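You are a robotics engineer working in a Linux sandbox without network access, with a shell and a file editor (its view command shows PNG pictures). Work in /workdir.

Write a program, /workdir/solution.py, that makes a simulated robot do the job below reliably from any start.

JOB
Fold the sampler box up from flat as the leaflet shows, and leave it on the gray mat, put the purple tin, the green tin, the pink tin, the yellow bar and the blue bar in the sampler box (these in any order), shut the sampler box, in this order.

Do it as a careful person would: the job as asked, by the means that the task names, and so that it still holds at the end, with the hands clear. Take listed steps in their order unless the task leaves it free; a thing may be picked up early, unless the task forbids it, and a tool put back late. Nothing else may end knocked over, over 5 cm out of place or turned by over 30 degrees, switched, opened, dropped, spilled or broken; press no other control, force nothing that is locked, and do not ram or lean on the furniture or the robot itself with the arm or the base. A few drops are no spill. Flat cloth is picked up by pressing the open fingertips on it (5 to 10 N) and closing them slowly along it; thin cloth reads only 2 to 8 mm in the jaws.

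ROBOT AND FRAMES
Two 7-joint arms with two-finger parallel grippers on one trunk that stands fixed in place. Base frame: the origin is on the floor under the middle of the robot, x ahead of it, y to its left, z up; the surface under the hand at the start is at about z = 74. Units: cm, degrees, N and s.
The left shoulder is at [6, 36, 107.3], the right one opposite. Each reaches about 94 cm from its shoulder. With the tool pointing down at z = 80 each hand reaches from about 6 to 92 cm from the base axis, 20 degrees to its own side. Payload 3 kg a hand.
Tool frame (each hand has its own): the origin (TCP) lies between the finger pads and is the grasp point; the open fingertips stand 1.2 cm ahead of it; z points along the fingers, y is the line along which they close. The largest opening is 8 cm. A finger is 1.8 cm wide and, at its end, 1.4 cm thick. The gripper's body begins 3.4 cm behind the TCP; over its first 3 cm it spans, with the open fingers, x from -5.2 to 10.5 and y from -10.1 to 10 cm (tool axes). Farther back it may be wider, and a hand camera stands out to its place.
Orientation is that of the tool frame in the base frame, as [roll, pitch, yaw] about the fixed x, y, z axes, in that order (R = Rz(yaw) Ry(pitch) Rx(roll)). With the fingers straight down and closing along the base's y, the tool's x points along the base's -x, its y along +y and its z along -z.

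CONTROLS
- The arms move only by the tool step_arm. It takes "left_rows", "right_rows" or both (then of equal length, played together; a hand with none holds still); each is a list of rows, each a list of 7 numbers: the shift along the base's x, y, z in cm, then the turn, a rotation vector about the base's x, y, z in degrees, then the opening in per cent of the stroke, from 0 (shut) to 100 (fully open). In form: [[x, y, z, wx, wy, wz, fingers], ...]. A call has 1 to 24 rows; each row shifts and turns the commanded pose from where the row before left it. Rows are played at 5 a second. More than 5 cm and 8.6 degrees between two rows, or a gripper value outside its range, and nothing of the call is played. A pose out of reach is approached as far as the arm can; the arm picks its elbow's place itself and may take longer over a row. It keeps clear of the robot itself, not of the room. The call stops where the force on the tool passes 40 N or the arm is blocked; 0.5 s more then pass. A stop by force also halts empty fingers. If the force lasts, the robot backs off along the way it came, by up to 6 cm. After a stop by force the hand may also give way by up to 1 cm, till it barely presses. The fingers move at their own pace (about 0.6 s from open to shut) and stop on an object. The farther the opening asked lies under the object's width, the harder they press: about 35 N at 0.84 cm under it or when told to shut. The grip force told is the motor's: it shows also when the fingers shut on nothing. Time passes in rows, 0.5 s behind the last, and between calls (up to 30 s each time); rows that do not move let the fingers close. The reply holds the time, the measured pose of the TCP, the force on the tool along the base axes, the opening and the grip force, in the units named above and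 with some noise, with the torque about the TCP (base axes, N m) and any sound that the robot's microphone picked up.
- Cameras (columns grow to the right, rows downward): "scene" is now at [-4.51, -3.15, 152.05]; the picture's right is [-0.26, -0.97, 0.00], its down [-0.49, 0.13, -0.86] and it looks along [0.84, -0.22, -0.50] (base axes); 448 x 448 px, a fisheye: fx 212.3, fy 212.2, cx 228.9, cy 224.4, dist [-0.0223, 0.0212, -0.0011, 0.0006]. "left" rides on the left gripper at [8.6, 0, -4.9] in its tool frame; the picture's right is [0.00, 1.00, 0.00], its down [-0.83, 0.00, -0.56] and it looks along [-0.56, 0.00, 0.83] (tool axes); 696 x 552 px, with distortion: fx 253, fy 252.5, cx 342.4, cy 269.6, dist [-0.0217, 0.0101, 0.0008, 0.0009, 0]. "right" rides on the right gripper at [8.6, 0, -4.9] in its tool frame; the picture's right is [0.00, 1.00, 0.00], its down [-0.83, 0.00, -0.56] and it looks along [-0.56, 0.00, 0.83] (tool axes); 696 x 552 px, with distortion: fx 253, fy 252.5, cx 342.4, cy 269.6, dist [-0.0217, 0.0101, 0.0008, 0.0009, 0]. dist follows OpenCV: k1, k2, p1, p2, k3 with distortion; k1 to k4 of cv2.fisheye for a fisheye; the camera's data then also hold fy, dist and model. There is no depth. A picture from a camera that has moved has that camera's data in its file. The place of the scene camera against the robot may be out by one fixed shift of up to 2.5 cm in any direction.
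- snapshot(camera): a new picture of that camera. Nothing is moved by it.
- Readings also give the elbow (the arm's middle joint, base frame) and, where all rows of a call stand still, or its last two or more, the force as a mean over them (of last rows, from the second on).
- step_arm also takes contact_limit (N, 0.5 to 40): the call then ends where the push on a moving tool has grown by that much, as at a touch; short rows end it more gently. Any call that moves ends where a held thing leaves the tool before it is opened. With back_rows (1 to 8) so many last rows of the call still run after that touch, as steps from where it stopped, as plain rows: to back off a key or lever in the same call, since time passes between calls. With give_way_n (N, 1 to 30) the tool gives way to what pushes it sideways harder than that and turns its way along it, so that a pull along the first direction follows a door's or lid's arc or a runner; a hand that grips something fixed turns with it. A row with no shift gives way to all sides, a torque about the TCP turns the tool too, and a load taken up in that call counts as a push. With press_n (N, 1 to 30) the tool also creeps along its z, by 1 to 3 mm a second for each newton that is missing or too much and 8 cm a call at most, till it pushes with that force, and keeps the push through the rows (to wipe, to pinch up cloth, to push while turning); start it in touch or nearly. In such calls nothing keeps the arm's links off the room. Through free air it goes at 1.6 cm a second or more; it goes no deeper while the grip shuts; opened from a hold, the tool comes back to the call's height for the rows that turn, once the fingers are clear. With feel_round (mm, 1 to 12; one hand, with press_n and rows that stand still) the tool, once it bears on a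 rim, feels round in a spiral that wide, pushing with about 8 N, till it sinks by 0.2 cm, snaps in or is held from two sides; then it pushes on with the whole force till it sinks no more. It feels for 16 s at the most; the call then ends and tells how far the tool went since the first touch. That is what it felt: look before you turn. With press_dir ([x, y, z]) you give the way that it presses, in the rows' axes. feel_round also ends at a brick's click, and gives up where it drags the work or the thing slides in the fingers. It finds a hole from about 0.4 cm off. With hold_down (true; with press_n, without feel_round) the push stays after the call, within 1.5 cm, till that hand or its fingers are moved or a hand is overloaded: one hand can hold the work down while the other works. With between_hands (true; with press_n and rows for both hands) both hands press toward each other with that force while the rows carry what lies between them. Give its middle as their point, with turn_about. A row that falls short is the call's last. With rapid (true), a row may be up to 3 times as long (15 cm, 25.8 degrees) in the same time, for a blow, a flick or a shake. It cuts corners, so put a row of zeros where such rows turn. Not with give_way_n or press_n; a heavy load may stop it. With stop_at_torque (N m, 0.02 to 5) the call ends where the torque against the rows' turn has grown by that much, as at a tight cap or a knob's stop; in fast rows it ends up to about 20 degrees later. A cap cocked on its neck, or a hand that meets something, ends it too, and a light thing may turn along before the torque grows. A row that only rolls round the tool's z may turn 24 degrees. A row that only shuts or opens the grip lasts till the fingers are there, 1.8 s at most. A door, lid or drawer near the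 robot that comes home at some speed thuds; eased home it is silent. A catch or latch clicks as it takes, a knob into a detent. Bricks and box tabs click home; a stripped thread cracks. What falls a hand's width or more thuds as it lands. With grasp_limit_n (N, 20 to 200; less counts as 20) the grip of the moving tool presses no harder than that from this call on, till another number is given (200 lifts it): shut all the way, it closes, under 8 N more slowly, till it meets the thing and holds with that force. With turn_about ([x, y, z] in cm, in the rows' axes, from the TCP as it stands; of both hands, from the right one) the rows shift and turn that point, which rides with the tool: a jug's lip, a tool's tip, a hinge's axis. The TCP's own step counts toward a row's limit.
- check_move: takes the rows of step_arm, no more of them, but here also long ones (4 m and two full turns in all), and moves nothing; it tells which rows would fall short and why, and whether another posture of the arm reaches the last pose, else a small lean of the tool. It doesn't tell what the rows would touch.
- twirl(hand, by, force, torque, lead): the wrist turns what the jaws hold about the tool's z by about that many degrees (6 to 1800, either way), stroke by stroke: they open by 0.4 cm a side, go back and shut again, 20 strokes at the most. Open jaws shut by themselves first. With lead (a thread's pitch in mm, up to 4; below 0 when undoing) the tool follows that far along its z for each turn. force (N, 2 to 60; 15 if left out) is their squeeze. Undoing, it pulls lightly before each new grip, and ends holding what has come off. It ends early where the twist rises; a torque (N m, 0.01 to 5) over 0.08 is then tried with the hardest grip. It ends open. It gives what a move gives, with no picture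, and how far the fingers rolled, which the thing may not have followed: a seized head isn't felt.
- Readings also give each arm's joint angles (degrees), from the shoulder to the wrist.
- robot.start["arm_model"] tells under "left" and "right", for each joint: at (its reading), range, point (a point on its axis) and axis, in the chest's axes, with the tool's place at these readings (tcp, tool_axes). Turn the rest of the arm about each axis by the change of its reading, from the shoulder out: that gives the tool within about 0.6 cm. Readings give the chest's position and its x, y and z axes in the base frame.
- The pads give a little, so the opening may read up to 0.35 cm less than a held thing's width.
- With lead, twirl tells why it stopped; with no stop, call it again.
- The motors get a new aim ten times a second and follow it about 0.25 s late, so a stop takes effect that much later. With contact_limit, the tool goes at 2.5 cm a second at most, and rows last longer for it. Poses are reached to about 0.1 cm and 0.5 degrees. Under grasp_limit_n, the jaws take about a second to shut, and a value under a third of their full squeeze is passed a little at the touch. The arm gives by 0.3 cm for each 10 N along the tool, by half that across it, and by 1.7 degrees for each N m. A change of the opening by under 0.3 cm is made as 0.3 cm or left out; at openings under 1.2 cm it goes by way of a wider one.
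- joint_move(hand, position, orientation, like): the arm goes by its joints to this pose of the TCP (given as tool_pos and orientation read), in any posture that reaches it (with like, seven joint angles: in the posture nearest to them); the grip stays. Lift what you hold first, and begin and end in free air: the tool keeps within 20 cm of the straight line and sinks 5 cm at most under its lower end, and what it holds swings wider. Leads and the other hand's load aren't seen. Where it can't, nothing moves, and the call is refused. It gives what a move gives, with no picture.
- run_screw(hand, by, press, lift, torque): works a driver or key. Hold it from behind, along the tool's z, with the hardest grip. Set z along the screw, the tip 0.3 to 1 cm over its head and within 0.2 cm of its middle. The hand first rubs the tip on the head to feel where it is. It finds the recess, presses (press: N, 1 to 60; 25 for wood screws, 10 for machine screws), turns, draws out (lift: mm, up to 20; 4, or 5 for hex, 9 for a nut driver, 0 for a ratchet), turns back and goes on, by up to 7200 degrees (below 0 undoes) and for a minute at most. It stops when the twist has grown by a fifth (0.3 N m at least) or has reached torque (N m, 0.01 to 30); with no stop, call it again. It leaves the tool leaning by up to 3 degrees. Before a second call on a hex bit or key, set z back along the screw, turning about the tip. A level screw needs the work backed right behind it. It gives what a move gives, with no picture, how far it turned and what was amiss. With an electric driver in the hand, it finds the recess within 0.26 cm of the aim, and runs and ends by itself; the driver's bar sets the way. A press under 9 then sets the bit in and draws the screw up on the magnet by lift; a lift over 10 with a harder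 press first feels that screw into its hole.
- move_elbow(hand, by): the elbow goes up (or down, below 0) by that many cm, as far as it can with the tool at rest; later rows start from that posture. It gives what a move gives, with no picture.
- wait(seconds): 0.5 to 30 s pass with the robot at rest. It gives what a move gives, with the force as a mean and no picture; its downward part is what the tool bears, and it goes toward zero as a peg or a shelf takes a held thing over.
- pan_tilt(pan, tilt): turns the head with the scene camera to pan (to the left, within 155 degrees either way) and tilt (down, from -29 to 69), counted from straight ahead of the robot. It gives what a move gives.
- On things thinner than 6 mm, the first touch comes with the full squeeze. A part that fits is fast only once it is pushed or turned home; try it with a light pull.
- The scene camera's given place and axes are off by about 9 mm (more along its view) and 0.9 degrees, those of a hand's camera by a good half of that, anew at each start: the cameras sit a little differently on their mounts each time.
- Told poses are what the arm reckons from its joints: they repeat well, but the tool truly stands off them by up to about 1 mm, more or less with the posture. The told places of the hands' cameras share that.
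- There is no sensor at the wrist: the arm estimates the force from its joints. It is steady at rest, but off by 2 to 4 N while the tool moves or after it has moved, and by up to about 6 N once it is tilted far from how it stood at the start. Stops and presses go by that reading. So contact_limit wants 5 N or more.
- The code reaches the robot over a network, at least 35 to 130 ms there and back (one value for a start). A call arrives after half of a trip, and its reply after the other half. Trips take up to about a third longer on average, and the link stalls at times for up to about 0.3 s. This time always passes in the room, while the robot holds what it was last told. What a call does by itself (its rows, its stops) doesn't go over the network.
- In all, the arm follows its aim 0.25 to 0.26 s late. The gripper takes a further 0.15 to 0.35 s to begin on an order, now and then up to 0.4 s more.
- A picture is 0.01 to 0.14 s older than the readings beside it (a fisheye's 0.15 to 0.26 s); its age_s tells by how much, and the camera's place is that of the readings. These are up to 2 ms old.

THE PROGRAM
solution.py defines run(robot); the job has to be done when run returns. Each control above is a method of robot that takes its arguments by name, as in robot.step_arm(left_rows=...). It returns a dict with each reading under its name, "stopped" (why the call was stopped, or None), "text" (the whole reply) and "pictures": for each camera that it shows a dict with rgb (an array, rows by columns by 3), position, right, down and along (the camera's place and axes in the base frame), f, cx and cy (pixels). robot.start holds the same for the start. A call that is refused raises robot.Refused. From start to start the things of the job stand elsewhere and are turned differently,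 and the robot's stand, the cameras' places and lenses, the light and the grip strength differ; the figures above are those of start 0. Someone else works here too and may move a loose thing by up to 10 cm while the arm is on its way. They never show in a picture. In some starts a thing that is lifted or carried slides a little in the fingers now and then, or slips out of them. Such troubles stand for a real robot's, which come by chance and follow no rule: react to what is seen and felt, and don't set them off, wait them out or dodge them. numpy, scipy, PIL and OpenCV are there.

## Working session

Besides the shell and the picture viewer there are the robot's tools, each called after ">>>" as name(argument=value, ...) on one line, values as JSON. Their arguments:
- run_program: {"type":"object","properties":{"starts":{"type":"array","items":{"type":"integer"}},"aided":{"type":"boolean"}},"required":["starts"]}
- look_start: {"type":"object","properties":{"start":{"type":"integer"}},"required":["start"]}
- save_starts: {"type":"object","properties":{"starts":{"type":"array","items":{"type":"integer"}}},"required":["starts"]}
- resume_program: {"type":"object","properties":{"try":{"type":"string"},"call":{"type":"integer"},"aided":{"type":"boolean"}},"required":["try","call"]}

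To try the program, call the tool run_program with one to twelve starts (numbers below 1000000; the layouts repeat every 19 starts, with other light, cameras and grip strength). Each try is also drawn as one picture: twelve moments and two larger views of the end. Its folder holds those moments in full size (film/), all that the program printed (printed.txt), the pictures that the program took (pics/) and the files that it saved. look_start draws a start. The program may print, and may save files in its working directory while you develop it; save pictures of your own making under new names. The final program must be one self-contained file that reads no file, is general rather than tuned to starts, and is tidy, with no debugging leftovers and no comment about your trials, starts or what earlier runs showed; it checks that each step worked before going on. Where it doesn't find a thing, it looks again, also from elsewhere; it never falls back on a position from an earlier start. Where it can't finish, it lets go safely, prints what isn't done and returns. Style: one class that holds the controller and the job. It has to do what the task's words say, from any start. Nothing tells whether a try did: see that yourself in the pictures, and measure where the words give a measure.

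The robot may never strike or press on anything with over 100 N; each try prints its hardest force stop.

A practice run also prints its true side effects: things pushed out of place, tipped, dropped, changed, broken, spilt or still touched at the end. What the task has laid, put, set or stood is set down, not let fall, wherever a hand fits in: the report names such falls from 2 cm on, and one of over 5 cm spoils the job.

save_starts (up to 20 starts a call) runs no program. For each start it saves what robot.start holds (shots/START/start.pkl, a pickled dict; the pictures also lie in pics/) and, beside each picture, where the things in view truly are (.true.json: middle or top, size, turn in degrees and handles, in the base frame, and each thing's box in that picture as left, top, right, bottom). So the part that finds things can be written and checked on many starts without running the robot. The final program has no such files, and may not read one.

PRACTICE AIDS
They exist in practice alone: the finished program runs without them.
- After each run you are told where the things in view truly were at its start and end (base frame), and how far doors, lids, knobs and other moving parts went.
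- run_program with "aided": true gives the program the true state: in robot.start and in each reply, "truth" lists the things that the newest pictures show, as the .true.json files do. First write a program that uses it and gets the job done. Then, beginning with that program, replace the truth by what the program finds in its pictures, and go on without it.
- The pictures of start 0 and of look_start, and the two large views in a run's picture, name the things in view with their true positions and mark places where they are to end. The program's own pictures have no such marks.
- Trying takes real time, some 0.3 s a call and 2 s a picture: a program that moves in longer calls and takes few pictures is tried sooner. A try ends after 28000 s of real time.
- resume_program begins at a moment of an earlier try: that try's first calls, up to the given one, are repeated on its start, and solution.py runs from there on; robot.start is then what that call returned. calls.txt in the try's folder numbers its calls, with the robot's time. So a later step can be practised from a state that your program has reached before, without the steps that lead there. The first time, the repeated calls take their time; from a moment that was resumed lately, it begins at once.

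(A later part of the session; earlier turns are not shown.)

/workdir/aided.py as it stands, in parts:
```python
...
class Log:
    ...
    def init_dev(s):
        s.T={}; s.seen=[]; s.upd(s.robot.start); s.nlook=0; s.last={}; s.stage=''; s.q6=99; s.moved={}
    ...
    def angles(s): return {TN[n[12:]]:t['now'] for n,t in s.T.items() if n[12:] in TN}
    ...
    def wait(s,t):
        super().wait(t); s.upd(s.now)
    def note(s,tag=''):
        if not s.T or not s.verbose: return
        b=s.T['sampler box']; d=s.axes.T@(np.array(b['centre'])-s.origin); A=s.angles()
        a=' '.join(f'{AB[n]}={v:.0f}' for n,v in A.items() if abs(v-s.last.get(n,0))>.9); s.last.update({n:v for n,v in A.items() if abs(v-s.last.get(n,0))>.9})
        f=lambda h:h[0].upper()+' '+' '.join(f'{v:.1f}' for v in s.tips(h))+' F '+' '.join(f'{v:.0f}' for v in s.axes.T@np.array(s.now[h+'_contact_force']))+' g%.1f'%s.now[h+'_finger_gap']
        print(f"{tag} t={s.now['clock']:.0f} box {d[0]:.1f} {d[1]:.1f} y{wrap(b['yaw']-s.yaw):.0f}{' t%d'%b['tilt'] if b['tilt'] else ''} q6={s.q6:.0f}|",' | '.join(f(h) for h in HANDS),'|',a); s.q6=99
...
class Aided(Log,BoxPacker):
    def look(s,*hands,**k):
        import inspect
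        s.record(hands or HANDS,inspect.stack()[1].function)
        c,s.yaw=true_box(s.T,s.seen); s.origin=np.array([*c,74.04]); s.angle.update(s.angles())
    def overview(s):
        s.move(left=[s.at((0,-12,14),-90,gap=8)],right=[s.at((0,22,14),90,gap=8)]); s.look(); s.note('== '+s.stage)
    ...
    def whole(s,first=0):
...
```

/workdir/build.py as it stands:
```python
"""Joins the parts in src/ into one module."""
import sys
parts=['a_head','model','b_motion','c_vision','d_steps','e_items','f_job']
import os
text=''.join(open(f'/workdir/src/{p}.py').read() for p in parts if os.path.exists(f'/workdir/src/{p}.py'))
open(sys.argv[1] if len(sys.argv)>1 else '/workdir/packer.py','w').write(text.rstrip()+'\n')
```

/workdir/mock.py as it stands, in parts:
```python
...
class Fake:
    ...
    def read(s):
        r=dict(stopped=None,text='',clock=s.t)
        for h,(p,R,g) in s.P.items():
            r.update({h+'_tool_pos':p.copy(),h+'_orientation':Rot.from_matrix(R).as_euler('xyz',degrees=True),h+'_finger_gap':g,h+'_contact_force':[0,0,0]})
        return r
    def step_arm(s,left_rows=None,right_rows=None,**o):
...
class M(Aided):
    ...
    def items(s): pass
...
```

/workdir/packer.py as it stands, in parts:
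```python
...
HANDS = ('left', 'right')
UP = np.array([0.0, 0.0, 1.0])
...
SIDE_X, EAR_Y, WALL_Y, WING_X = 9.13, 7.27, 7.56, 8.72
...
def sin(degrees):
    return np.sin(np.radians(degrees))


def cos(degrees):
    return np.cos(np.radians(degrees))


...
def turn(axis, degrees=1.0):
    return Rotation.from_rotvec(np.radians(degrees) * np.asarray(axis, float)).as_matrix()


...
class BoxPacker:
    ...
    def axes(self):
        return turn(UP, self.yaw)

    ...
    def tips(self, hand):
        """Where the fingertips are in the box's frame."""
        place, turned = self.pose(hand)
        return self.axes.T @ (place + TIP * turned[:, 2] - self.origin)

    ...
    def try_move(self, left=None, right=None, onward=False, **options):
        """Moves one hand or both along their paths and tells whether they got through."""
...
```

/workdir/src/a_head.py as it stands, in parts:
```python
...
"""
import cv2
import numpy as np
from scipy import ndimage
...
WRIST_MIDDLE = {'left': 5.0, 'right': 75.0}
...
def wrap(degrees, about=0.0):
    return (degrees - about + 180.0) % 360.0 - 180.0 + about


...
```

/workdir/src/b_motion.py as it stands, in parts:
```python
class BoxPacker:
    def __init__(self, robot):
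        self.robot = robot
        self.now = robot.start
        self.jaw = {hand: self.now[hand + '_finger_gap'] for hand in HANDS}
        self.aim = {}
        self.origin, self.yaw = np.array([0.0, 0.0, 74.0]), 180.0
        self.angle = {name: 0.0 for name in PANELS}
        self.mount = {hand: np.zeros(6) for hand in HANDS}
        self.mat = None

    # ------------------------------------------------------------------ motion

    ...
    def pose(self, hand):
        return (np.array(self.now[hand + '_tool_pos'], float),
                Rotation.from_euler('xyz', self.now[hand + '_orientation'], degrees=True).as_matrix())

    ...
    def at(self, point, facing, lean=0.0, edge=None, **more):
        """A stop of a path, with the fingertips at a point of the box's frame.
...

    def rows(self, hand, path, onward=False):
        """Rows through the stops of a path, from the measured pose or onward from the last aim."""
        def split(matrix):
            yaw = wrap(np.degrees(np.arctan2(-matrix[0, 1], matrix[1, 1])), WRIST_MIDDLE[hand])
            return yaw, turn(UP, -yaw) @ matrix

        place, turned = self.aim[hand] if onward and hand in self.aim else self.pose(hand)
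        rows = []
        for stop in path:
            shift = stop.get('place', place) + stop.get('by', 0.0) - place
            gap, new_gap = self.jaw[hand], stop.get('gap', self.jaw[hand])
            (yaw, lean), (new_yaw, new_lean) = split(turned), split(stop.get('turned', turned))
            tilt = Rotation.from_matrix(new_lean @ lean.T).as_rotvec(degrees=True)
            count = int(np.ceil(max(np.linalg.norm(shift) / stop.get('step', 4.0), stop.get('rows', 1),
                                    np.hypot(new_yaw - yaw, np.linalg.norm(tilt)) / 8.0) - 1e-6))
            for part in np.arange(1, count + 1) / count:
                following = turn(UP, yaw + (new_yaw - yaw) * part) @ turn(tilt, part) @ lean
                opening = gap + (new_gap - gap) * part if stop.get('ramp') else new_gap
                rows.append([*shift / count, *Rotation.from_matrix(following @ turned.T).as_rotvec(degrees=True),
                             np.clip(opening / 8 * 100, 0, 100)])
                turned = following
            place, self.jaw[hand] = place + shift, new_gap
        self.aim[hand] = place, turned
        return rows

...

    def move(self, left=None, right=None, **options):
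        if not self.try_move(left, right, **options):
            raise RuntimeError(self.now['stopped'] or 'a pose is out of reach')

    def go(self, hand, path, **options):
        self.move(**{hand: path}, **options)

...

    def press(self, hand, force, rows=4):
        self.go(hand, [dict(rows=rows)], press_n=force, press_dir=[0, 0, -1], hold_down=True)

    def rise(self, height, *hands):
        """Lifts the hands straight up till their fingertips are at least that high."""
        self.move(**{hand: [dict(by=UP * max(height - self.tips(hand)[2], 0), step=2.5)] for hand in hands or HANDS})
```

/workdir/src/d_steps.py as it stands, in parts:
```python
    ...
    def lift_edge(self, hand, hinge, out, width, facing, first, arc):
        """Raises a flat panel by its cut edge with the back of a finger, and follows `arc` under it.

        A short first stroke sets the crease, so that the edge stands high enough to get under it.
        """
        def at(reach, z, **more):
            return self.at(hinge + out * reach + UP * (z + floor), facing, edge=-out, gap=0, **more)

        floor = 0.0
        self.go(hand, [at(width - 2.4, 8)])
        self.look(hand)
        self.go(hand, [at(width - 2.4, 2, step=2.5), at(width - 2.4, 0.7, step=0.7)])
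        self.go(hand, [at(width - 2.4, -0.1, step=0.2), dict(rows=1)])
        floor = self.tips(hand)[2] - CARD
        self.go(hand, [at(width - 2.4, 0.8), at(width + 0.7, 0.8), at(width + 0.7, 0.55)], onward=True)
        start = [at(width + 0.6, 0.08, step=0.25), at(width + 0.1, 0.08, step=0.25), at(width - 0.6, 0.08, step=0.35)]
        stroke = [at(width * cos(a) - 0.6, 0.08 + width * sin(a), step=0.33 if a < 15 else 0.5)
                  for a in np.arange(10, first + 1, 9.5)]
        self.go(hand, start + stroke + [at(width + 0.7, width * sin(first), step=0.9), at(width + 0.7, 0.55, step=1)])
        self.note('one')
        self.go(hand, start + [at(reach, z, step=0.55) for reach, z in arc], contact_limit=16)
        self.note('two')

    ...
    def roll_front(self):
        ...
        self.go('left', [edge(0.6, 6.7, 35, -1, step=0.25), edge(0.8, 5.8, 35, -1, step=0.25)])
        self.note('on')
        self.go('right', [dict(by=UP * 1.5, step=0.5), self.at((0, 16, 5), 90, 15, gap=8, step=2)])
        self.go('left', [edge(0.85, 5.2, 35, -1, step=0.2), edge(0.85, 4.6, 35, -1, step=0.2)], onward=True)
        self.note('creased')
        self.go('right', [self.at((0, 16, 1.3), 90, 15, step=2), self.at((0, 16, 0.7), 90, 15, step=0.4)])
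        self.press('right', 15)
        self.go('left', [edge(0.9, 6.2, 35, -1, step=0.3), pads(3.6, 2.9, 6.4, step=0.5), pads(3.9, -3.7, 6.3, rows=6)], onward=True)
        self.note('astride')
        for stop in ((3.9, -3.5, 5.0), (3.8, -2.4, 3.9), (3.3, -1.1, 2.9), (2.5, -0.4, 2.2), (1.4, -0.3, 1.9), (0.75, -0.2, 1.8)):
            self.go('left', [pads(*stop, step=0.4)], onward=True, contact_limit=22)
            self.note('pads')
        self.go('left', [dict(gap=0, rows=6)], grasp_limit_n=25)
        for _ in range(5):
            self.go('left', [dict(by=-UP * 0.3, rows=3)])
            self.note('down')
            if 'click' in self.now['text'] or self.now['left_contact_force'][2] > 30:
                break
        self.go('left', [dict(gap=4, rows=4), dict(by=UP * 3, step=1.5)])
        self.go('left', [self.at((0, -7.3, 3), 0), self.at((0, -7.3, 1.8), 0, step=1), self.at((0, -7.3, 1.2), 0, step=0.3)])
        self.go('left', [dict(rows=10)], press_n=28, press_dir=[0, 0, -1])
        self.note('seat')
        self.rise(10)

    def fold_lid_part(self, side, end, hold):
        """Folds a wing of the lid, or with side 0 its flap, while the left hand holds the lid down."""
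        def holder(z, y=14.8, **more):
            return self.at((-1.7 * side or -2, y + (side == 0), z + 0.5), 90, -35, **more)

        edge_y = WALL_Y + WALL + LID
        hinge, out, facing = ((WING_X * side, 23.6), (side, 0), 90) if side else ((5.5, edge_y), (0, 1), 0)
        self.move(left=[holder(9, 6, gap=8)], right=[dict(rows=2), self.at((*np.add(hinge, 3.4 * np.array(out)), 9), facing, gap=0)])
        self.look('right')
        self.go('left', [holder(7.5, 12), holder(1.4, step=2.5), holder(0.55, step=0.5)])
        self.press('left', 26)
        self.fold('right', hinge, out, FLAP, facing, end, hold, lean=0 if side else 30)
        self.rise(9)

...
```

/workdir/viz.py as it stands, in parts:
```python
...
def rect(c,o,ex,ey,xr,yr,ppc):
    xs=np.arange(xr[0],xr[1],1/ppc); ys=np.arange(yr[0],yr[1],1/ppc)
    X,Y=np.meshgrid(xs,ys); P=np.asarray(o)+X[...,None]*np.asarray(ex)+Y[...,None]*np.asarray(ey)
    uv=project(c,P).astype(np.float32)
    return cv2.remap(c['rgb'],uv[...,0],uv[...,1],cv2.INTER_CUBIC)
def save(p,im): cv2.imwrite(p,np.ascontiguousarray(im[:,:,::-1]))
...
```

```bash
cd /workdir && python3 - <<'E'
import re
p='src/d_steps.py'; s=open(p).read()
old=s[s.index("        self.note('astride')"):s.index("    def fold_lid_part")]
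new='''        self.note('astride')
        self.latch_front()

    def latch_front(self):
        x = 5.8

        def pads(inner, outer, z, **more):
            return self.at((x, (inner + outer) / 2 - WALL_Y, z), 0, gap=inner - outer, ramp=True, **more)

        for stop in ((3.9, -3.5, 5.0), (3.8, -2.4, 3.9), (3.3, -1.1, 2.9), (2.8, -0.5, 1.9), (2.5, -0.4, 1.0), (1.6, -0.25, 1.1), (0.75, -0.2, 1.4)):
            self.go('left', [pads(*stop, step=0.4)], onward=True, contact_limit=22, grasp_limit_n=200)
            self.note('pads')
        self.go('left', [dict(gap=0, rows=6)])
        self.note('shut')
        for _ in range(5):
            self.go('left', [dict(by=-UP * 0.3, rows=3)])
            self.note('down')
            if 'click' in self.now['text'] or self.now['left_contact_force'][2] > 30:
                break
        self.go('left', [dict(gap=4, rows=4), dict(by=UP * 3, step=1.5)])
        self.go('left', [self.at((0, -7.3, 3), 0), self.at((0, -7.3, 1.8), 0, step=1), self.at((0, -7.3, 1.2), 0, step=0.3)])
        self.press('left', 28)
        self.note('seat')
        self.rise(10)

'''
s=s.replace(old,new)
s=s.replace('''        start = [at(width + 0.6, 0.08, step=0.25), at(width + 0.1, 0.08, step=0.25), at(width - 0.6, 0.08, step=0.35)]
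        stroke = [at(width * cos(a) - 0.6, 0.08 + width * sin(a), step=0.33 if a < 15 else 0.5)
                  for a in np.arange(10, first + 1, 9.5)]
        self.go(hand, start + stroke + [at(width + 0.7, width * sin(first), step=0.9), at(width + 0.7, 0.55, step=1)])
        self.note('one')
        self.go(hand, start + [at(reach, z, step=0.55) for reach, z in arc], contact_limit=16)''','''        self.note('floor %.3f' % floor)
        stroke = [at(width * cos(a) - 0.6, 0.1 + width * sin(a), step=0.33 if a < 15 else 0.5)
                  for a in np.arange(10, first + 1, 9.5)]
        self.go(hand, start(0.1) + stroke + [at(width + 0.7, width * sin(first), step=0.9), at(width + 0.7, 0.55, step=1)])
        self.note('one')
        self.go(hand, start(0.35 if first > 40 else 0.16) + [at(reach, z, step=0.55) for reach, z in arc], contact_limit=16)''')
s=s.replace('''        floor = 0.0
        self.go(hand, [at(width - 2.4, 8)])''','''        def start(z):
            return [at(width + 0.6, z, step=0.25), at(width + 0.1, z, step=0.25), at(width - 0.6, z, step=0.35)]

        floor = 0.0
        self.go(hand, [at(width - 2.4, 8)])''')
open(p,'w').write(s)
p='src/b_motion.py'; s=open(p).read()
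s=s.replace('''    def press(self, hand, force, rows=4):
        self.go(hand, [dict(rows=rows)], press_n=force, press_dir=[0, 0, -1], hold_down=True)''','''    def press(self, hand, force):
        """Bears down on what is just under the hand, softly at first, and keeps the push."""
        for push in (10, force) if force > 15 else (force,):
            self.go(hand, [dict(rows=3)], press_n=push, press_dir=[0, 0, -1], hold_down=True)''')
open(p,'w').write(s)
E
python3 build.py
cat > solution.py <<'E'
import sys
sys.path.insert(0,'/workdir')
from aided import *
def run(robot):
    s=Aided(robot); s.init_dev(); s.stage='roll'; s.look(); s.jaw['left']=7.6; s.jaw['right']=8
    s.latch_front(); s.overview()
    if s.angles()['front']>85: s.whole(9)
E
```

```text
(no output)
```

>>> resume_program(try="046_start16", call=125, aided=true)

```text
start 16: the program ran to its end; ended at 459 s after 156 calls; force stops 1, the hardest at 127 N; side effects: sampler flap is still touched; pink tin was let fall 5 cm into its place; picture: runs/047_start16/film.png
truly, at the start (base frame, cm): sampler box middle [60.3, -7.4, 74.2], turned -164.0 degrees; gray mat top [67.1, -6.0, 74.0], turned -90.0 degrees; purple tin middle [73.9, 38.8, 75.9], turned -10.0 degrees; sampler box inside top [60.4, -7.5, 74.3], turned -164.0 degrees; green tin middle [72.3, 29.9, 75.9], turned -10.0 degrees; pink tin middle [70.7, 21.1, 75.9], turned -10.0 degrees; yellow bar middle [65.7, 36.2, 75.9], turned -10.0 degrees; blue bar middle [63.9, 26.4, 75.9], turned -10.0 degrees; sampler box back wall middle [63.1, -17.2, 74.2], turned to -0.0 degrees (shut 90.0, open 0.0); sampler box lid middle [65.7, -26.6, 74.2], turned to 0.0 degrees (shut 90.0, open 0.0); sampler box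 right back ear middle [51.7, -20.3, 74.2], turned to 0.0 degrees (shut 90.0, open 0.0); sampler box left back ear middle [74.4, -14.0, 74.2], turned to 0.0 degrees (shut 90.0, open 0.0); sampler box right side middle [49.0, -10.5, 74.2], turned to 0.0 degrees (shut 90.0, open 0.0); sampler box right lid wing middle [55.4, -29.8, 74.2], turned to 0.0 degrees (shut 90.0, open 0.0); sampler box left side middle [71.7, -4.2, 74.2], turned to -0.0 degrees (shut 90.0, open 0.0); sampler box left lid wing middle [76.1, -24.0, 74.2], turned to 0.0 degrees (shut 90.0, open 0.0)
truly, at the end (base frame, cm): sampler box middle [60.9, -19.8, 74.2], turned -178.0 degrees; gray mat top [67.1, -6.0, 74.0], turned -90.0 degrees; purple tin middle [60.7, -18.7, 75.2], turned -10.0 degrees; sampler box inside top [60.9, -20.0, 74.3], turned -178.0 degrees; green tin middle [57.7, -23.7, 75.2], turned -10.0 degrees; pink tin middle [64.9, -19.2, 77.0], turned -10.0 degrees; yellow bar middle [55.8, -18.3, 75.2], turned -87.0 degrees; blue bar middle [65.7, -17.8, 75.2], turned -87.0 degrees; sampler box lid flap middle [62.1, -48.5, 75.6], turned to 42.7 degrees (shut 90.0, open 0.0); sampler box inner wall middle [60.4, -8.2, 78.0], turned to 59.2 degrees (shut 90.0, open 0.0); sampler box wall top middle [60.4, -7.0, 75.6], turned to 49.4 degrees (shut 90.0, open 0.0); sampler box front wall middle [60.5, -9.7, 74.7], turned to 12.9 degrees (shut 90.0, open 0.0); sampler box left front ear middle [67.3, -11.8, 77.2], turned to 80.1 degrees (shut 90.0, open 0.0); sampler box lid middle [61.8, -39.8, 74.2], turned to -0.2 degrees (shut 90.0, open 0.0); sampler box right front ear middle [53.9, -12.7, 77.2], turned to 86.4 degrees (shut 90.0, open 0.0); sampler box left lid wing middle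 [70.3, -39.7, 76.2], turned to 94.7 degrees (shut 90.0, open 0.0)
truly, parts that move: sampler box back wall turns from 90 (shut) to 0 (open) degrees: -0 at the start, -1.2 to 0.6 on the way, 0 at the end; sampler box lid turns from 90 (shut) to 0 (open) degrees: 0 at the start, -0.2 to 1.8 on the way, -0.2 at the end; sampler box right back ear turns from 90 (shut) to 0 (open) degrees: 0 at the start, -6.8 to 172 on the way, 94.5 at the end; sampler box left back ear turns from 90 (shut) to 0 (open) degrees: 0 at the start, -8.4 to 172 on the way, 95.1 at the end; sampler box right side turns from 90 (shut) to 0 (open) degrees: 0 at the start, 0 to 139.2 on the way, 80.4 at the end; sampler box right lid wing turns from 90 (shut) to 0 (open) degrees: 0 at the start, 0 to 165.3 on the way, 92.7 at the end; sampler box left side turns from 90 (shut) to 0 (open) degrees: -0 at the start, -0 to 140 on the way, 80.9 at the end; sampler box left lid wing turns from 90 (shut) to 0 (open) degrees: 0 at the start, 0 to 169.2 on the way, 94.7 at the end
0.1 0.0 y-1 q6=24| L 1.6 14.9 0.7 F 9 -8 25 g8.0 | R -15.2 23.6 0.5 F 1 0 1 g0.0 | fW=9
two t=302 box -0.1 0.1 y-1 q6=24| L 1.6 14.9 0.7 F 8 -7 25 g8.0 | R -11.4 23.6 3.7 F -3 -2 -1 g0.0 | fW=72
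end t=304 box -0.1 0.1 y-1 q6=24| L 1.6 14.9 0.7 F 9 -8 26 g8.0 | R -6.7 23.6 0.8 F 0 -1 3 g0.0 | fW=168
== far wing t=312 box -0.1 0.0 y-1 q6=24| L 1.8 14.7 7.3 F 2 -3 -0 g8.0 | R -12.3 23.7 8.9 F -0 -0 0 g0.0 | nS=83 fW=95
floor -0.020 t=325 box -0.1 0.0 y-0 q6=16| L -2.1 15.9 0.8 F 9 -7 26 g8.0 | R 5.5 33.6 0.6 F -0 0 1 g0.0 | IW=61 fS=83
one t=329 box -0.3 -0.1 y-0 q6=17| L -2.2 15.9 0.7 F 8 -8 26 g8.0 | R 5.5 33.6 0.5 F -1 0 1 g0.0 | FL=8
two t=333 box -0.3 -0.1 y-0 q6=20| L -2.2 15.9 0.7 F 8 -8 25 g8.0 | R 5.5 29.8 3.8 F 0 5 2 g0.0 | FL=71
end t=336 box -0.3 -0.1 y-0 q6=28| L -2.2 15.9 0.7 F 8 -8 25 g8.0 | R 5.6 26.3 2.3 F -1 3 -2 g0.0 | FL=126
== flap t=346 box 0.0 0.0 y0 q6=27| L 0.3 -11.9 13.9 F 3 0 1 g8.0 | R -0.0 22.1 14.0 F 0 -1 -1 g8.0 | nFE=88 WT=50 FW=52 fFE=88 FL=63
== flap t=346 box 0.0 0.0 y0 q6=99| L 0.3 -11.9 13.9 F 3 0 1 g8.0 | R -0.0 22.1 14.0 F 0 -1 -1 g8.0 | 
  MOVED sampler box [ 0.2 -3.1  0. ] t=351
  MOVED sampler box [-0.1 -2.3  0. ] t=354
  MOVED sampler box [ 0.3 -5.4  0. ] t=358
back t=363 box -0.3 5.6 y-0 q6=21| L -0.2 -7.2 0.6 F 3 -8 15 g0.9 | R -0.1 5.8 17.2 F 1 2 0 g2.0 | nFE=86 WT=34 IW=76 FW=0 nS=80 fFE=80 fS=81
== back t=368 box 0.0 0.0 y-1 q6=39| L 0.2 -12.7 8.9 F 1 -2 1 g4.0 | R 0.3 21.4 7.5 F 0 0 2 g2.0 | WT=42 IW=57 FW=14
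yellow bar in hand [-0.06 -0.02  1.04] tilt 0 gap 3.54
blue bar in hand [ 0.01 -0.03  1.01] tilt 0 gap 3.54
  NOTE left hand out of reach, approached as far as the arm can: row 3 (row 3: the arm is stretched; short by 2.2 cm and 0.0 degrees)
  MOVED blue bar [ 0.   0.  -2.7] t=404
purple tin in hand [ 0.13 -0.08  0.98] tilt 1 gap 4.1
green tin in hand [-0.01 -0.01  0.94] tilt 1 gap 4.1
  NOTE left hand out of reach, approached as far as the arm can: row 14 (row 14: the arm is stretched; short by 0.5 cm and 0.0 degrees)
pink tin in hand [ 0.08 -0.03  0.95] tilt 0 gap 4.1
  MOVED pink tin [ 0.1  0.  -5.3] t=453
== items t=453 box 0.0 0.0 y-1 q6=28| L -3.9 -0.4 16.0 F 1 -2 -1 g4.9 | R 0.3 21.4 7.6 F 1 1 -0 g2.0 | IW=59 FW=10
  STOP t=459 stopped in row 4 (right hand): the force on the tool passed its limit at 127 N (the readings are from after the stop); the commanded pose is now the m
FAILED shut t=459 box 0.0 0.0 y-1 q6=27| L -0.1 -11.5 6.9 F 1 -2 -2 g8.0 | R -0.0 28.1 2.3 F 0 -1 1 g0.0 | WT=49 FW=13 FL=42
```

```bash
cd /workdir; cut -c1-210 runs/047_start16/printed.txt | head -20
```

```text
pads t=221 box 0.0 0.0 y-0 q6=21| L 5.8 -7.3 5.0 F -0 -1 2 g7.4 | R 0.1 16.0 0.4 F 5 0 15 g8.0 | nFE=89 WT=87 IW=20 FW=79 nS=90 nBE=95
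pads t=223 box 0.0 0.0 y-0 q6=21| L 5.7 -6.8 4.0 F -2 1 3 g6.2 | R 0.1 16.0 0.4 F 5 0 15 g8.0 | nFE=91 WT=71 IW=50 FW=82
pads t=224 box -0.1 0.0 y-0 q6=21| L 5.7 -6.5 2.9 F -1 -0 2 g4.5 | R 0.1 16.0 0.4 F 5 0 15 g8.0 | nFE=89 WT=70 IW=66 FW=86
pads t=225 box -0.1 0.0 y-0 q6=21| L 5.8 -6.4 1.9 F 1 -1 3 g3.3 | R 0.1 16.0 0.4 F 4 0 15 g8.0 | WT=86 IW=63 FW=88
pads t=227 box -0.1 0.0 y-0 q6=21| L 5.8 -6.6 1.0 F 2 -0 2 g3.0 | R 0.1 16.0 0.4 F 4 0 15 g8.0 | WT=91 IW=66
pads t=228 box -0.1 -0.1 y-0 q6=21| L 5.8 -6.8 1.0 F 3 1 1 g1.9 | R 0.1 16.0 0.4 F 3 -0 15 g8.0 | WT=88 IW=78
pads t=229 box -0.1 0.0 y-0 t1 q6=21| L 5.8 -7.2 1.4 F 0 1 2 g1.0 | R 0.1 16.0 0.5 F 1 -1 13 g8.0 | WT=72 IW=105 FW=90 nS=88
shut t=231 box -0.1 0.0 y-0 t1 q6=21| L 5.8 -7.3 1.4 F -2 1 3 g0.8 | R 0.0 16.0 0.4 F 3 0 16 g8.0 | LID=2 BW=-1 IW=109
down t=232 box -0.1 0.0 y-0 q6=21| L 5.8 -7.4 1.1 F -2 -0 4 g0.8 | R 0.0 16.0 0.5 F 2 -1 14 g8.0 | LID=0 BW=-0
down t=233 box -0.1 0.0 y-0 q6=21| L 5.8 -7.4 1.1 F -1 -2 10 g0.8 | R 0.0 16.0 0.4 F 2 -1 16 g8.0 | 
down t=234 box -0.1 0.0 y-0 q6=21| L 5.8 -7.4 1.1 F 3 -4 16 g0.8 | R 0.0 16.0 0.4 F 2 -1 15 g8.0 | 
down t=236 box -0.1 0.0 y-0 q6=21| L 5.8 -7.4 1.1 F 5 -6 24 g0.8 | R 0.0 16.0 0.4 F 1 -1 15 g8.0 | 
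down t=237 box -0.1 0.0 y-0 q6=21| L 5.8 -7.4 1.1 F 7 -8 30 g0.8 | R 0.0 16.0 0.4 F 1 -1 14 g8.0 | IW=108
seat t=244 box -0.1 0.0 y-0 q6=21| L -0.1 -7.1 1.0 F 10 -9 28 g4.0 | R 0.0 16.0 0.4 F 0 1 14 g8.0 | nFE=91 WT=71 fFE=91
== roll t=249 box 0.0 0.0 y-0 q6=30| L 0.3 -11.9 14.1 F -1 -0 -1 g8.0 | R -0.0 22.0 14.0 F -0 -1 0 g8.0 | nFE=90 fFE=90
floor -0.030 t=264 box 0.0 0.1 y0 q6=7| L -1.7 14.9 0.7 F 9 -7 26 g8.0 | R 15.3 23.6 0.5 F -1 1 -0 g0.0 | fBE=96 fS=88
one t=268 box -0.1 0.1 y1 q6=8| L -2.1 14.9 0.7 F 4 -4 25 g8.0 | R 15.2 23.6 0.5 F -0 -0 2 g0.0 | nW=6
two t=272 box -0.1 0.1 y1 q6=16| L -2.1 14.9 0.7 F 3 -4 25 g8.0 | R 11.4 23.6 3.7 F 2 -2 3 g0.0 | nW=68
end t=274 box -0.1 0.1 y1 q6=17| L -2.1 14.9 0.7 F 3 -4 25 g8.0 | R 6.7 23.6 1.0 F -1 -1 5 g0.0 | nW=165
== near wing t=282 box 0.0 0.0 y1 q6=22| L -1.6 14.8 7.3 F 3 -3 -0 g8.0 | R 12.2 23.7 9.0 F 1 -1 -1 g0.0 | nW=93
```

```bash
cd /workdir && cat viz.py && cat > data.py <<'E'
import pickle,glob,cv2,numpy as np
def load(f):
    d=pickle.load(open(f,'rb'))
    for p in d['pics'].values(): p['rgb']=cv2.imdecode(p['rgb'],1)
    return d
def looks(run): return sorted(glob.glob(f'/workdir/runs/{run}/look_*.pkl'))
E
python3 - <<'E'
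import sys; sys.path.insert(0,'/workdir')
from data import *
for f in looks('046_start16')[:37]:
    d=pickle.load(open(f,'rb')); print(f[-14:-4],d['tag'],list(d['pics']),end='; ')
d=load(looks('046_start16')[0]); print({k:(v if k!='rgb' else v.shape) for k,v in d['pics']['left'].items()})
E
```

```text
import numpy as np, cv2, json
def load(p):
    c=json.load(open(p[:-4]+'.json')); c['rgb']=cv2.imread(p)[:,:,::-1].copy()
    for k in('position','right','down','along'): c[k]=np.array(c[k],float)
    return c
def project(c,P):
    P=np.asarray(P,float); d=P-c['position']; x=d@c['right']; y=d@c['down']; z=d@c['along']
    k=c['dist']
    if c['model']=='fisheye':
        r=np.hypot(x,y); t=np.arctan2(r,z); td=t*(1+k[0]*t**2+k[1]*t**4+k[2]*t**6+k[3]*t**8); s=td/np.maximum(r,1e-9)
        return np.stack([c['cx']+c['f']*x*s,c['cy']+c['fy']*y*s],-1)
    z=np.maximum(z,1e-3); x=x/z; y=y/z; r2=np.minimum(x*x+y*y,6); q=1+k[0]*r2+k[1]*r2*r2+k[4]*r2**3
    xd=x*q+2*k[2]*x*y+k[3]*(r2+2*x*x); yd=y*q+k[2]*(r2+2*y*y)+2*k[3]*x*y
    return np.stack([c['cx']+c['f']*xd,c['cy']+c['fy']*yd],-1)
def rect(c,o,ex,ey,xr,yr,ppc):
    xs=np.arange(xr[0],xr[1],1/ppc); ys=np.arange(yr[0],yr[1],1/ppc)
    X,Y=np.meshgrid(xs,ys); P=np.asarray(o)+X[...,None]*np.asarray(ex)+Y[...,None]*np.asarray(ey)
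    uv=project(c,P).astype(np.float32)
    return cv2.remap(c['rgb'],uv[...,0],uv[...,1],cv2.INTER_CUBIC)
def save(p,im): cv2.imwrite(p,np.ascontiguousarray(im[:,:,::-1]))
def sheet(paths,out,cols=2,scale=1.0,crop=None):
    ims=[]
    for p in paths:
        im=cv2.imread(p)
        if crop: im=im[crop[1]:crop[3],crop[0]:crop[2]]
        im=cv2.resize(im,None,fx=scale,fy=scale,interpolation=cv2.INTER_CUBIC if scale>1 else cv2.INTER_AREA)
        cv2.putText(im,p.split('/')[-1][:-4],(3,14),0,0.5,(0,255,255),1); ims.append(im)
    h=max(i.shape[0] for i in ims); w=max(i.shape[1] for i in ims)
    ims=[cv2.copyMakeBorder(i,0,h-i.shape[0],0,w-i.shape[1],0) for i in ims]
    while len(ims)%cols: ims.append(np.zeros_like(ims[0]))
    cv2.imwrite(out,np.vstack([np.hstack(ims[i:i+cols]) for i in range(0,len(ims),cols)]))
0003.0_001 survey/survey ['left', 'right', 'scene']; 0006.1_002 survey/slide_blank ['left', 'right']; 0008.3_003 survey/slide_blank ['left']; 0010.8_004 survey/slide_blank ['left']; 0012.7_005 survey/slide_blank ['left']; 0014.3_006 survey/slide_blank ['left']; 0016.0_007 survey/slide_blank ['left']; 0022.8_008 survey/survey ['left', 'right']; 0025.9_009 survey/survey ['left', 'right']; 0029.0_010 near side/pin ['left', 'right']; 0033.8_011 near side/lift_edge ['left']; 0061.4_012 far side/pin ['left', 'right']; 0066.2_013 far side/lift_edge ['right']; 0093.7_014 far side/overview ['left', 'right']; 0096.2_015 far front ear/fold_ear ['left', 'right']; 0099.7_016 far front ear/fold_ear ['left']; 0114.5_017 far back ear/fold_ear ['left', 'right']; 0119.6_018 far back ear/fold_ear ['right']; 0135.7_019 near front ear/fold_ear ['left', 'right']; 0141.0_020 near front ear/fold_ear ['left']; 0155.9_021 near back ear/fold_ear ['left', 'right']; 0161.0_022 near back ear/fold_ear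 ['right']; 0176.4_023 near back ear/overview ['left', 'right']; 0179.6_024 roll/roll_front ['left', 'right']; 0183.8_025 roll/lift_edge ['left']; 0201.5_026 roll/roll_front ['left']; 0245.8_027 roll/overview ['left', 'right']; 0251.3_028 near wing/fold_lid_part ['right']; 0255.5_029 near wing/lift_edge ['right']; 0280.6_030 far wing/fold_lid_part ['right']; 0284.9_031 far wing/lift_edge ['right']; 0310.7_032 flap/fold_lid_part ['right']; 0315.0_033 flap/lift_edge ['right']; 0339.2_034 flap/overview ['left', 'right']; 0342.5_035 back/raise_back ['left', 'right']; 0349.0_036 back/raise_back ['right']; 0362.2_037 back/<lambda> ['left', 'right']; {'position': array([ 53.86,  38.62, 114.05]), 'right': array([ 1.e+00,  5.e-04, -4.e-04]), 'down': array([ 6.000e-04, -8.245e-01,  5.659e-01]), 'along': array([-0.    , -0.5659, -0.8245]), 'f': 253.0, 'cx': 342.4, 'cy': 269.6, 'fy': 252.5, 'dist': array([-0.0217,  0.0101,  0.0008,  0.0009,  0.    ]), 'model': 'radial', 'age_s': 0.048, 'rgb': (552, 696, 3)}
```

```bash
cd /workdir && python3 - <<'E'
import sys; sys.path.insert(0,'/workdir')
from data import *; import viz
from packer import *
d=load(looks('046_start16')[9]); A=turn(UP,d['yaw'])
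ims=[viz.rect(d['pics'][h],d['origin']+[0,0,.25],A[:,0],A[:,1],(-15,15),(-20,-4),36) for h in HANDS]
viz.save('pics/t.png',np.vstack(ims))
E
```

```text
(no output)
```

View /workdir/pics/t.png

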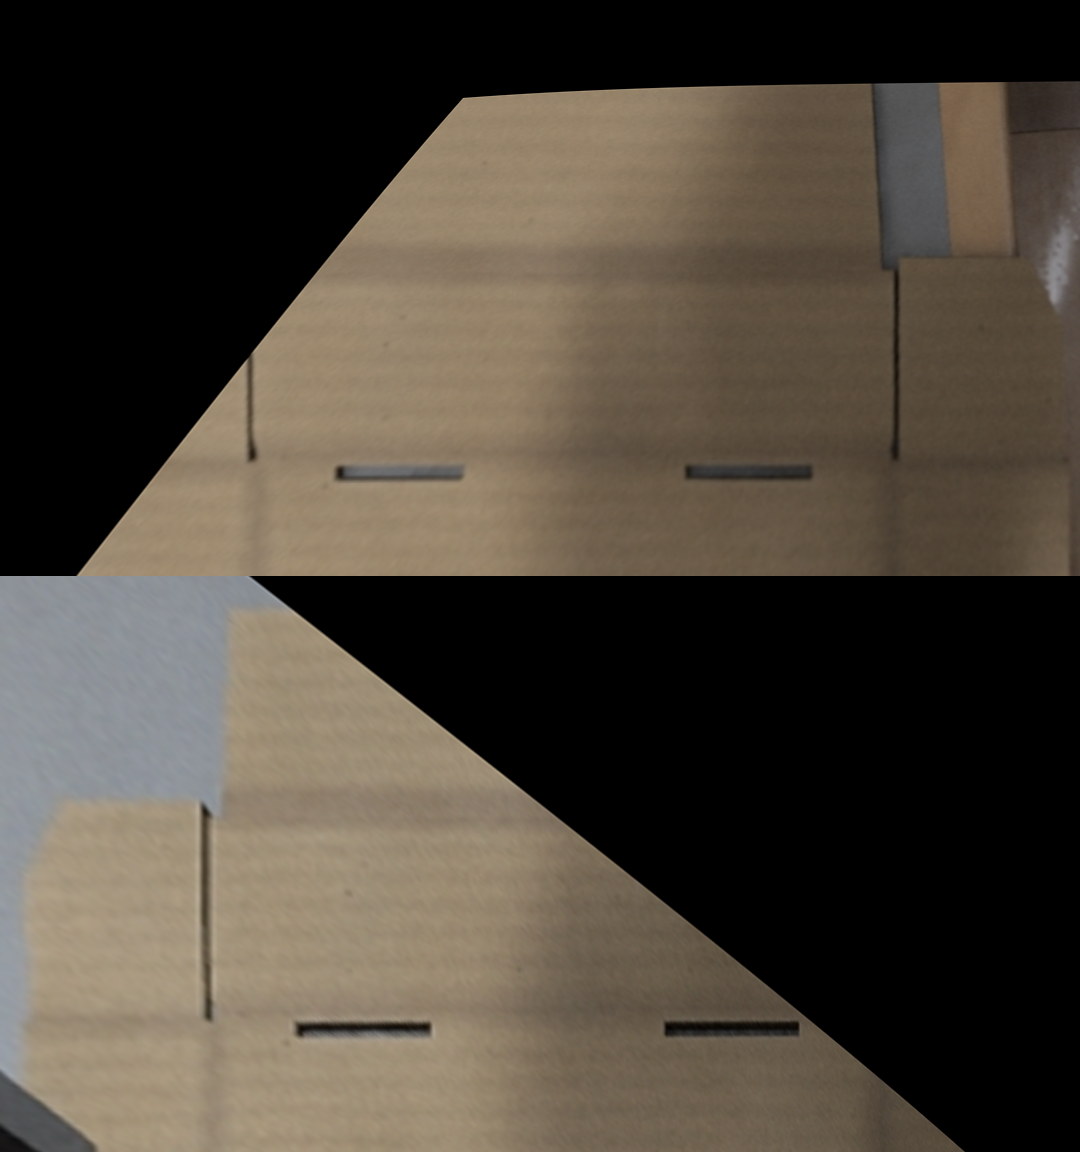

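```bash
cd /workdir && cat > solution.py <<'E'
import sys
sys.path.insert(0,'/workdir')
from aided import *
def run(robot):
    s=Aided(robot); s.init_dev(); s.stage='roll'; s.look(); s.jaw['left']=7.6; s.jaw['right']=8
    x=5.8
    def pads(inner, outer, z, **more):
        return s.at((x, (inner + outer) / 2 - WALL_Y, z), 0, gap=inner - outer, ramp=True, **more)
    def N(t):
        A=s.angles(); a1=A['front']; a2=a1+A['top']; a3=a2+A['inner']
        print('%s FW %.1f WT %.1f IW %.1f foot y %.2f z %.2f'%(t,a1,A['top'],A['inner'],-7.56-5.25*cos(a1)-.57*cos(a2)-5.3*cos(a3),.125+5.25*sin(a1)+.57*sin(a2)+5.4*sin(a3)),s.tips('left').round(2),(s.axes.T@s.now['left_contact_force']).round(0),s.now['left_finger_gap'],[n in s.seen for n in('sampler box front wall','sampler box wall top','sampler box inner wall')])
        return 'click' in s.now['text']
    for stop in ((3.9, -3.5, 5.0), (3.8, -2.4, 3.9), (3.3, -1.1, 2.9), (2.8, -0.5, 1.9), (2.5, -0.4, 1.1), (1.6, -0.25, 1.15), (1.0, -0.2, 1.25)):
        s.go('left', [pads(*stop, step=0.4)], onward=True, contact_limit=22, grasp_limit_n=200)
    N('pads')
    s.go('left',[dict(gap=0,rows=6)],grasp_limit_n=20); N('pinch20')
    for _ in range(2):
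        s.go('left',[dict(by=-UP*.25,rows=2)])
        if N('down'): return
    s.go('left',[dict(gap=1.6,rows=6)]); N('open')
    for f in (15,22,30):
        s.go('left',[dict(rows=4)],press_n=f,press_dir=[0,0,-1],hold_down=True)
        if N('press %d'%f): return
    s.try_move(left=[dict(by=-UP*.2,rows=4)])
    if N('more'): return
    s.go('left',[dict(rows=4)],press_n=15,press_dir=[0,0,-1],hold_down=True); N('15')
    s.go('left',[dict(gap=0,rows=8)],grasp_limit_n=200)
    if N('pinch35'): return
    s.go('left',[dict(gap=1.6,rows=6)])
    if N('open'): return
    for f in (22,30):
        s.go('left',[dict(rows=4)],press_n=f,press_dir=[0,0,-1],hold_down=True)
        if N('press %d'%f): return
    s.wait(3); N('wait')
E
```

```text
(no output)
```

>>> resume_program(try="046_start16", call=125, aided=true)

```text
start 16: the program crashed; ended at 229 s after 9 calls; force stops 0; side effects: sampler lid is still touched; picture: runs/048_start16/film.png
truly, at the start (base frame, cm): sampler box middle [60.3, -7.4, 74.2], turned -164.0 degrees; gray mat top [67.1, -6.0, 74.0], turned -90.0 degrees; purple tin middle [73.9, 38.8, 75.9], turned -10.0 degrees; sampler box inside top [60.4, -7.5, 74.3], turned -164.0 degrees; green tin middle [72.3, 29.9, 75.9], turned -10.0 degrees; pink tin middle [70.7, 21.1, 75.9], turned -10.0 degrees; yellow bar middle [65.7, 36.2, 75.9], turned -10.0 degrees; blue bar middle [63.9, 26.4, 75.9], turned -10.0 degrees; sampler box back wall middle [63.1, -17.2, 74.2], turned to -0.0 degrees (shut 90.0, open 0.0); sampler box lid middle [65.7, -26.6, 74.2], turned to 0.0 degrees (shut 90.0, open 0.0); sampler box right back ear middle [51.7, -20.3, 74.2], turned to 0.0 degrees (shut 90.0, open 0.0); sampler box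 left back ear middle [74.4, -14.0, 74.2], turned to 0.0 degrees (shut 90.0, open 0.0); sampler box right side middle [49.0, -10.5, 74.2], turned to 0.0 degrees (shut 90.0, open 0.0); sampler box right lid wing middle [55.4, -29.8, 74.2], turned to 0.0 degrees (shut 90.0, open 0.0); sampler box left side middle [71.7, -4.2, 74.2], turned to -0.0 degrees (shut 90.0, open 0.0); sampler box left lid wing middle [76.1, -24.0, 74.2], turned to 0.0 degrees (shut 90.0, open 0.0)
truly, at the end (base frame, cm): sampler box middle [59.7, -9.2, 74.1], turned -177.0 degrees; purple tin middle [73.9, 38.8, 75.9], turned -10.0 degrees; sampler box inside top [59.7, -9.4, 74.3], turned -177.0 degrees; green tin middle [72.3, 29.9, 75.9], turned -10.0 degrees; pink tin middle [70.7, 21.1, 75.9], turned -10.0 degrees; yellow bar middle [65.7, 36.2, 75.9], turned -10.0 degrees; blue bar middle [63.9, 26.4, 75.9], turned -10.0 degrees; sampler box right front ear middle [53.0, -2.3, 76.8], turned to 90.0 degrees (shut 90.0, open 0.0); sampler box lid middle [60.8, -29.2, 74.2], turned to 0.0 degrees (shut 90.0, open 0.0); sampler box front wall middle [59.2, -1.7, 76.8], turned to 89.8 degrees (shut 90.0, open 0.0); sampler box inner wall middle [59.3, -2.3, 77.0], turned to 105.8 degrees (shut 90.0, open 0.0); sampler box back wall middle [60.2, -19.4, 74.2], turned to -0.0 degrees (shut 90.0, open 0.0); sampler box wall top middle [59.3, -2.0, 79.5], turned to 72.0 degrees (shut 90.0, open 0.0); sampler box right side middle [50.5, -9.8, 76.8], turned to 88.4 degrees (shut 90.0, open 0.0); sampler box right back ear middle [53.7, -16.6, 76.8], turned to 95.1 degrees (shut 90.0, open 0.0); sampler box left back ear middle [66.4, -15.9, 76.8], turned to 95.7 degrees (shut 90.0, open 0.0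)
truly, parts that move: sampler box back wall turns from 90 (shut) to 0 (open) degrees: -0 at the start, -0 to 0.1 on the way, -0 at the end; sampler box lid turns from 90 (shut) to 0 (open) degrees: 0 at the start, 0 to 0 on the way, 0 at the end; sampler box right back ear turns from 90 (shut) to 0 (open) degrees: 0 at the start, 0 to 95.1 on the way, 95.1 at the end; sampler box left back ear turns from 90 (shut) to 0 (open) degrees: 0 at the start, 0 to 95.7 on the way, 95.7 at the end; sampler box right side turns from 90 (shut) to 0 (open) degrees: 0 at the start, 0 to 90.5 on the way, 88.4 at the end; sampler box right lid wing turns from 90 (shut) to 0 (open) degrees: 0 at the start, 0 to 0 on the way, 0 at the end; sampler box left side turns from 90 (shut) to 0 (open) degrees: -0 at the start, -0 to -0 on the way, -0 at the end; sampler box left lid wing turns from 90 (shut) to 0 (open) degrees: 0 at the start, 0 to 0 on the way, 0 at the end
  STOP t=229 stopped in row 1 (left hand): the held thing left the tool; the commanded pose is now the measured one
Traceback (most recent call last):
  File "solution.py", line 14, in run
    s.go('left', [pads(*stop, step=0.4)], onward=True, contact_limit=22, grasp_limit_n=200)
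    ~~~~^^^^^^^^^^^^^^^^^^^^^^^^^^^^^^^^^^^^^^^^^^^^^^^^^^^^^^^^^^^^^^^^^^^^^^^^^^^^^^^^^^^
  File "/workdir/packer.py", line 161, in go
    self.move(**{hand: path}, **options)
    ~~~~~~~~~^^^^^^^^^^^^^^^^^^^^^^^^^^^
  File "/workdir/packer.py", line 158, in move
    raise RuntimeError(self.now['stopped'] or 'a pose is out of reach')
RuntimeError: stopped in row 1 (left hand): the held thing left the tool; the commanded pose is now the measured one
```

```bash
cd /workdir && python3 - <<'E'
p='src/b_motion.py'; s=open(p).read()
old=s[s.index("    def rows(self"):s.index("    def move(self")]
new='''    def poses(self, hand, path):
        """The poses and openings, one for each row, that lead through the stops of a path."""
        def split(matrix):
            yaw = wrap(np.degrees(np.arctan2(-matrix[0, 1], matrix[1, 1])), WRIST_MIDDLE[hand])
            return yaw, turn(UP, -yaw) @ matrix

        poses = [(*self.aim[hand], self.jaw[hand])]
        for stop in path:
            place, turned, gap = poses[-1]
            shift, new_gap = stop.get('place', place) + stop.get('by', 0.0) - place, stop.get('gap', gap)
            (yaw, lean), (new_yaw, new_lean) = split(turned), split(stop.get('turned', turned))
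            tilt = Rotation.from_matrix(new_lean @ lean.T).as_rotvec(degrees=True)
            count = int(np.ceil(max(np.linalg.norm(shift) / stop.get('step', 4.0), stop.get('rows', 1),
                                    np.hypot(new_yaw - yaw, np.linalg.norm(tilt)) / 8.0) - 1e-6))
            poses += [(place + shift * part, turn(UP, yaw + (new_yaw - yaw) * part) @ turn(tilt, part) @ lean,
                       gap + (new_gap - gap) * part if stop.get('ramp') else new_gap)
                      for part in np.arange(1, count + 1) / count]
        return poses[1:]

    def row(self, hand, place, turned, gap):
        shift, twist = place - self.aim[hand][0], Rotation.from_matrix(turned @ self.aim[hand][1].T).as_rotvec(degrees=True)
        part = 1 / max(1.0, np.linalg.norm(shift) / 4.9, np.linalg.norm(twist) / 8.5)
        self.aim[hand], self.jaw[hand] = (self.aim[hand][0] + shift * part, turn(twist, part) @ self.aim[hand][1]), gap
        return [*map(float, shift * part), *map(float, twist * part), float(np.clip(gap / 8 * 100, 0, 100))]

    def play(self, rows, options):
        self.now = self.robot.step_arm(**rows, **options)

    def try_move(self, left=None, right=None, onward=False, **options):
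        """Moves one hand or both along their paths and tells whether they got through.

        A path starts from the measured pose, or with `onward` from the last aim of a hand that is pushed off it.
        Card that slides off a finger counts as a lost load and ends a call; the path then goes on.
        """
        paths = {hand: path for hand, path in zip(HANDS, (left, right)) if path}
        self.aim.update({hand: self.pose(hand) for hand in paths if not onward or hand not in self.aim})
        plans = {hand: self.poses(hand, path) for hand, path in paths.items()}
        count, done = max(map(len, plans.values())), 0
        while done < count:
            part = range(done, min(done + 24, count))
            self.play({hand + '_rows': [self.row(hand, *plan[min(i, len(plan) - 1)]) for i in part]
                       for hand, plan in plans.items()}, options)
            stop = self.now['stopped'] or ''
            if stop or 'out of reach' in self.now['text']:
                self.aim = {hand: self.pose(hand) for hand in plans}
                if 'left the tool' not in stop or self.load:
                    return False
                done += max(int(re.search(r'row (\\d+)', stop).group(1)) - 1, 0)
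            else:
                done = part.stop
        return True

'''
s=s.replace(old,new).replace("        self.mat = None\n","        self.mat = None\n        self.load = None\n")
open(p,'w').write(s)
p='src/a_head.py'; s=open(p).read()
s=s.replace('import cv2\n','import re\n\nimport cv2\n'); open(p,'w').write(s)
E
python3 build.py && python3 mock.py "[(62.1,-11)]" 2>&1 | tail -5 | cut -c1-200
```

```text
== near wing       t=235 hand=1.2 wrist=18.1 near=33.9 far=73.3 q6=1.4 low=2.9 leaf=12.9
== far wing        t=261 hand=1.2 wrist=18.1 near=37.0 far=70.8 q6=18.1 low=2.9 leaf=3.4
== flap            t=293 hand=2.9 wrist=21.3 near=44.2 far=77.4 q6=11.4 low=2.9 leaf=10.4
== back            t=312 hand=4.9 wrist=21.8 near=49.1 far=65.1 q6=20.8 low=1.6 leaf=16.2
== shut            t=347 hand=1.7 wrist=21.2 near=49.1 far=63.9 q6=19.8 low=2.9 leaf=16.2
```

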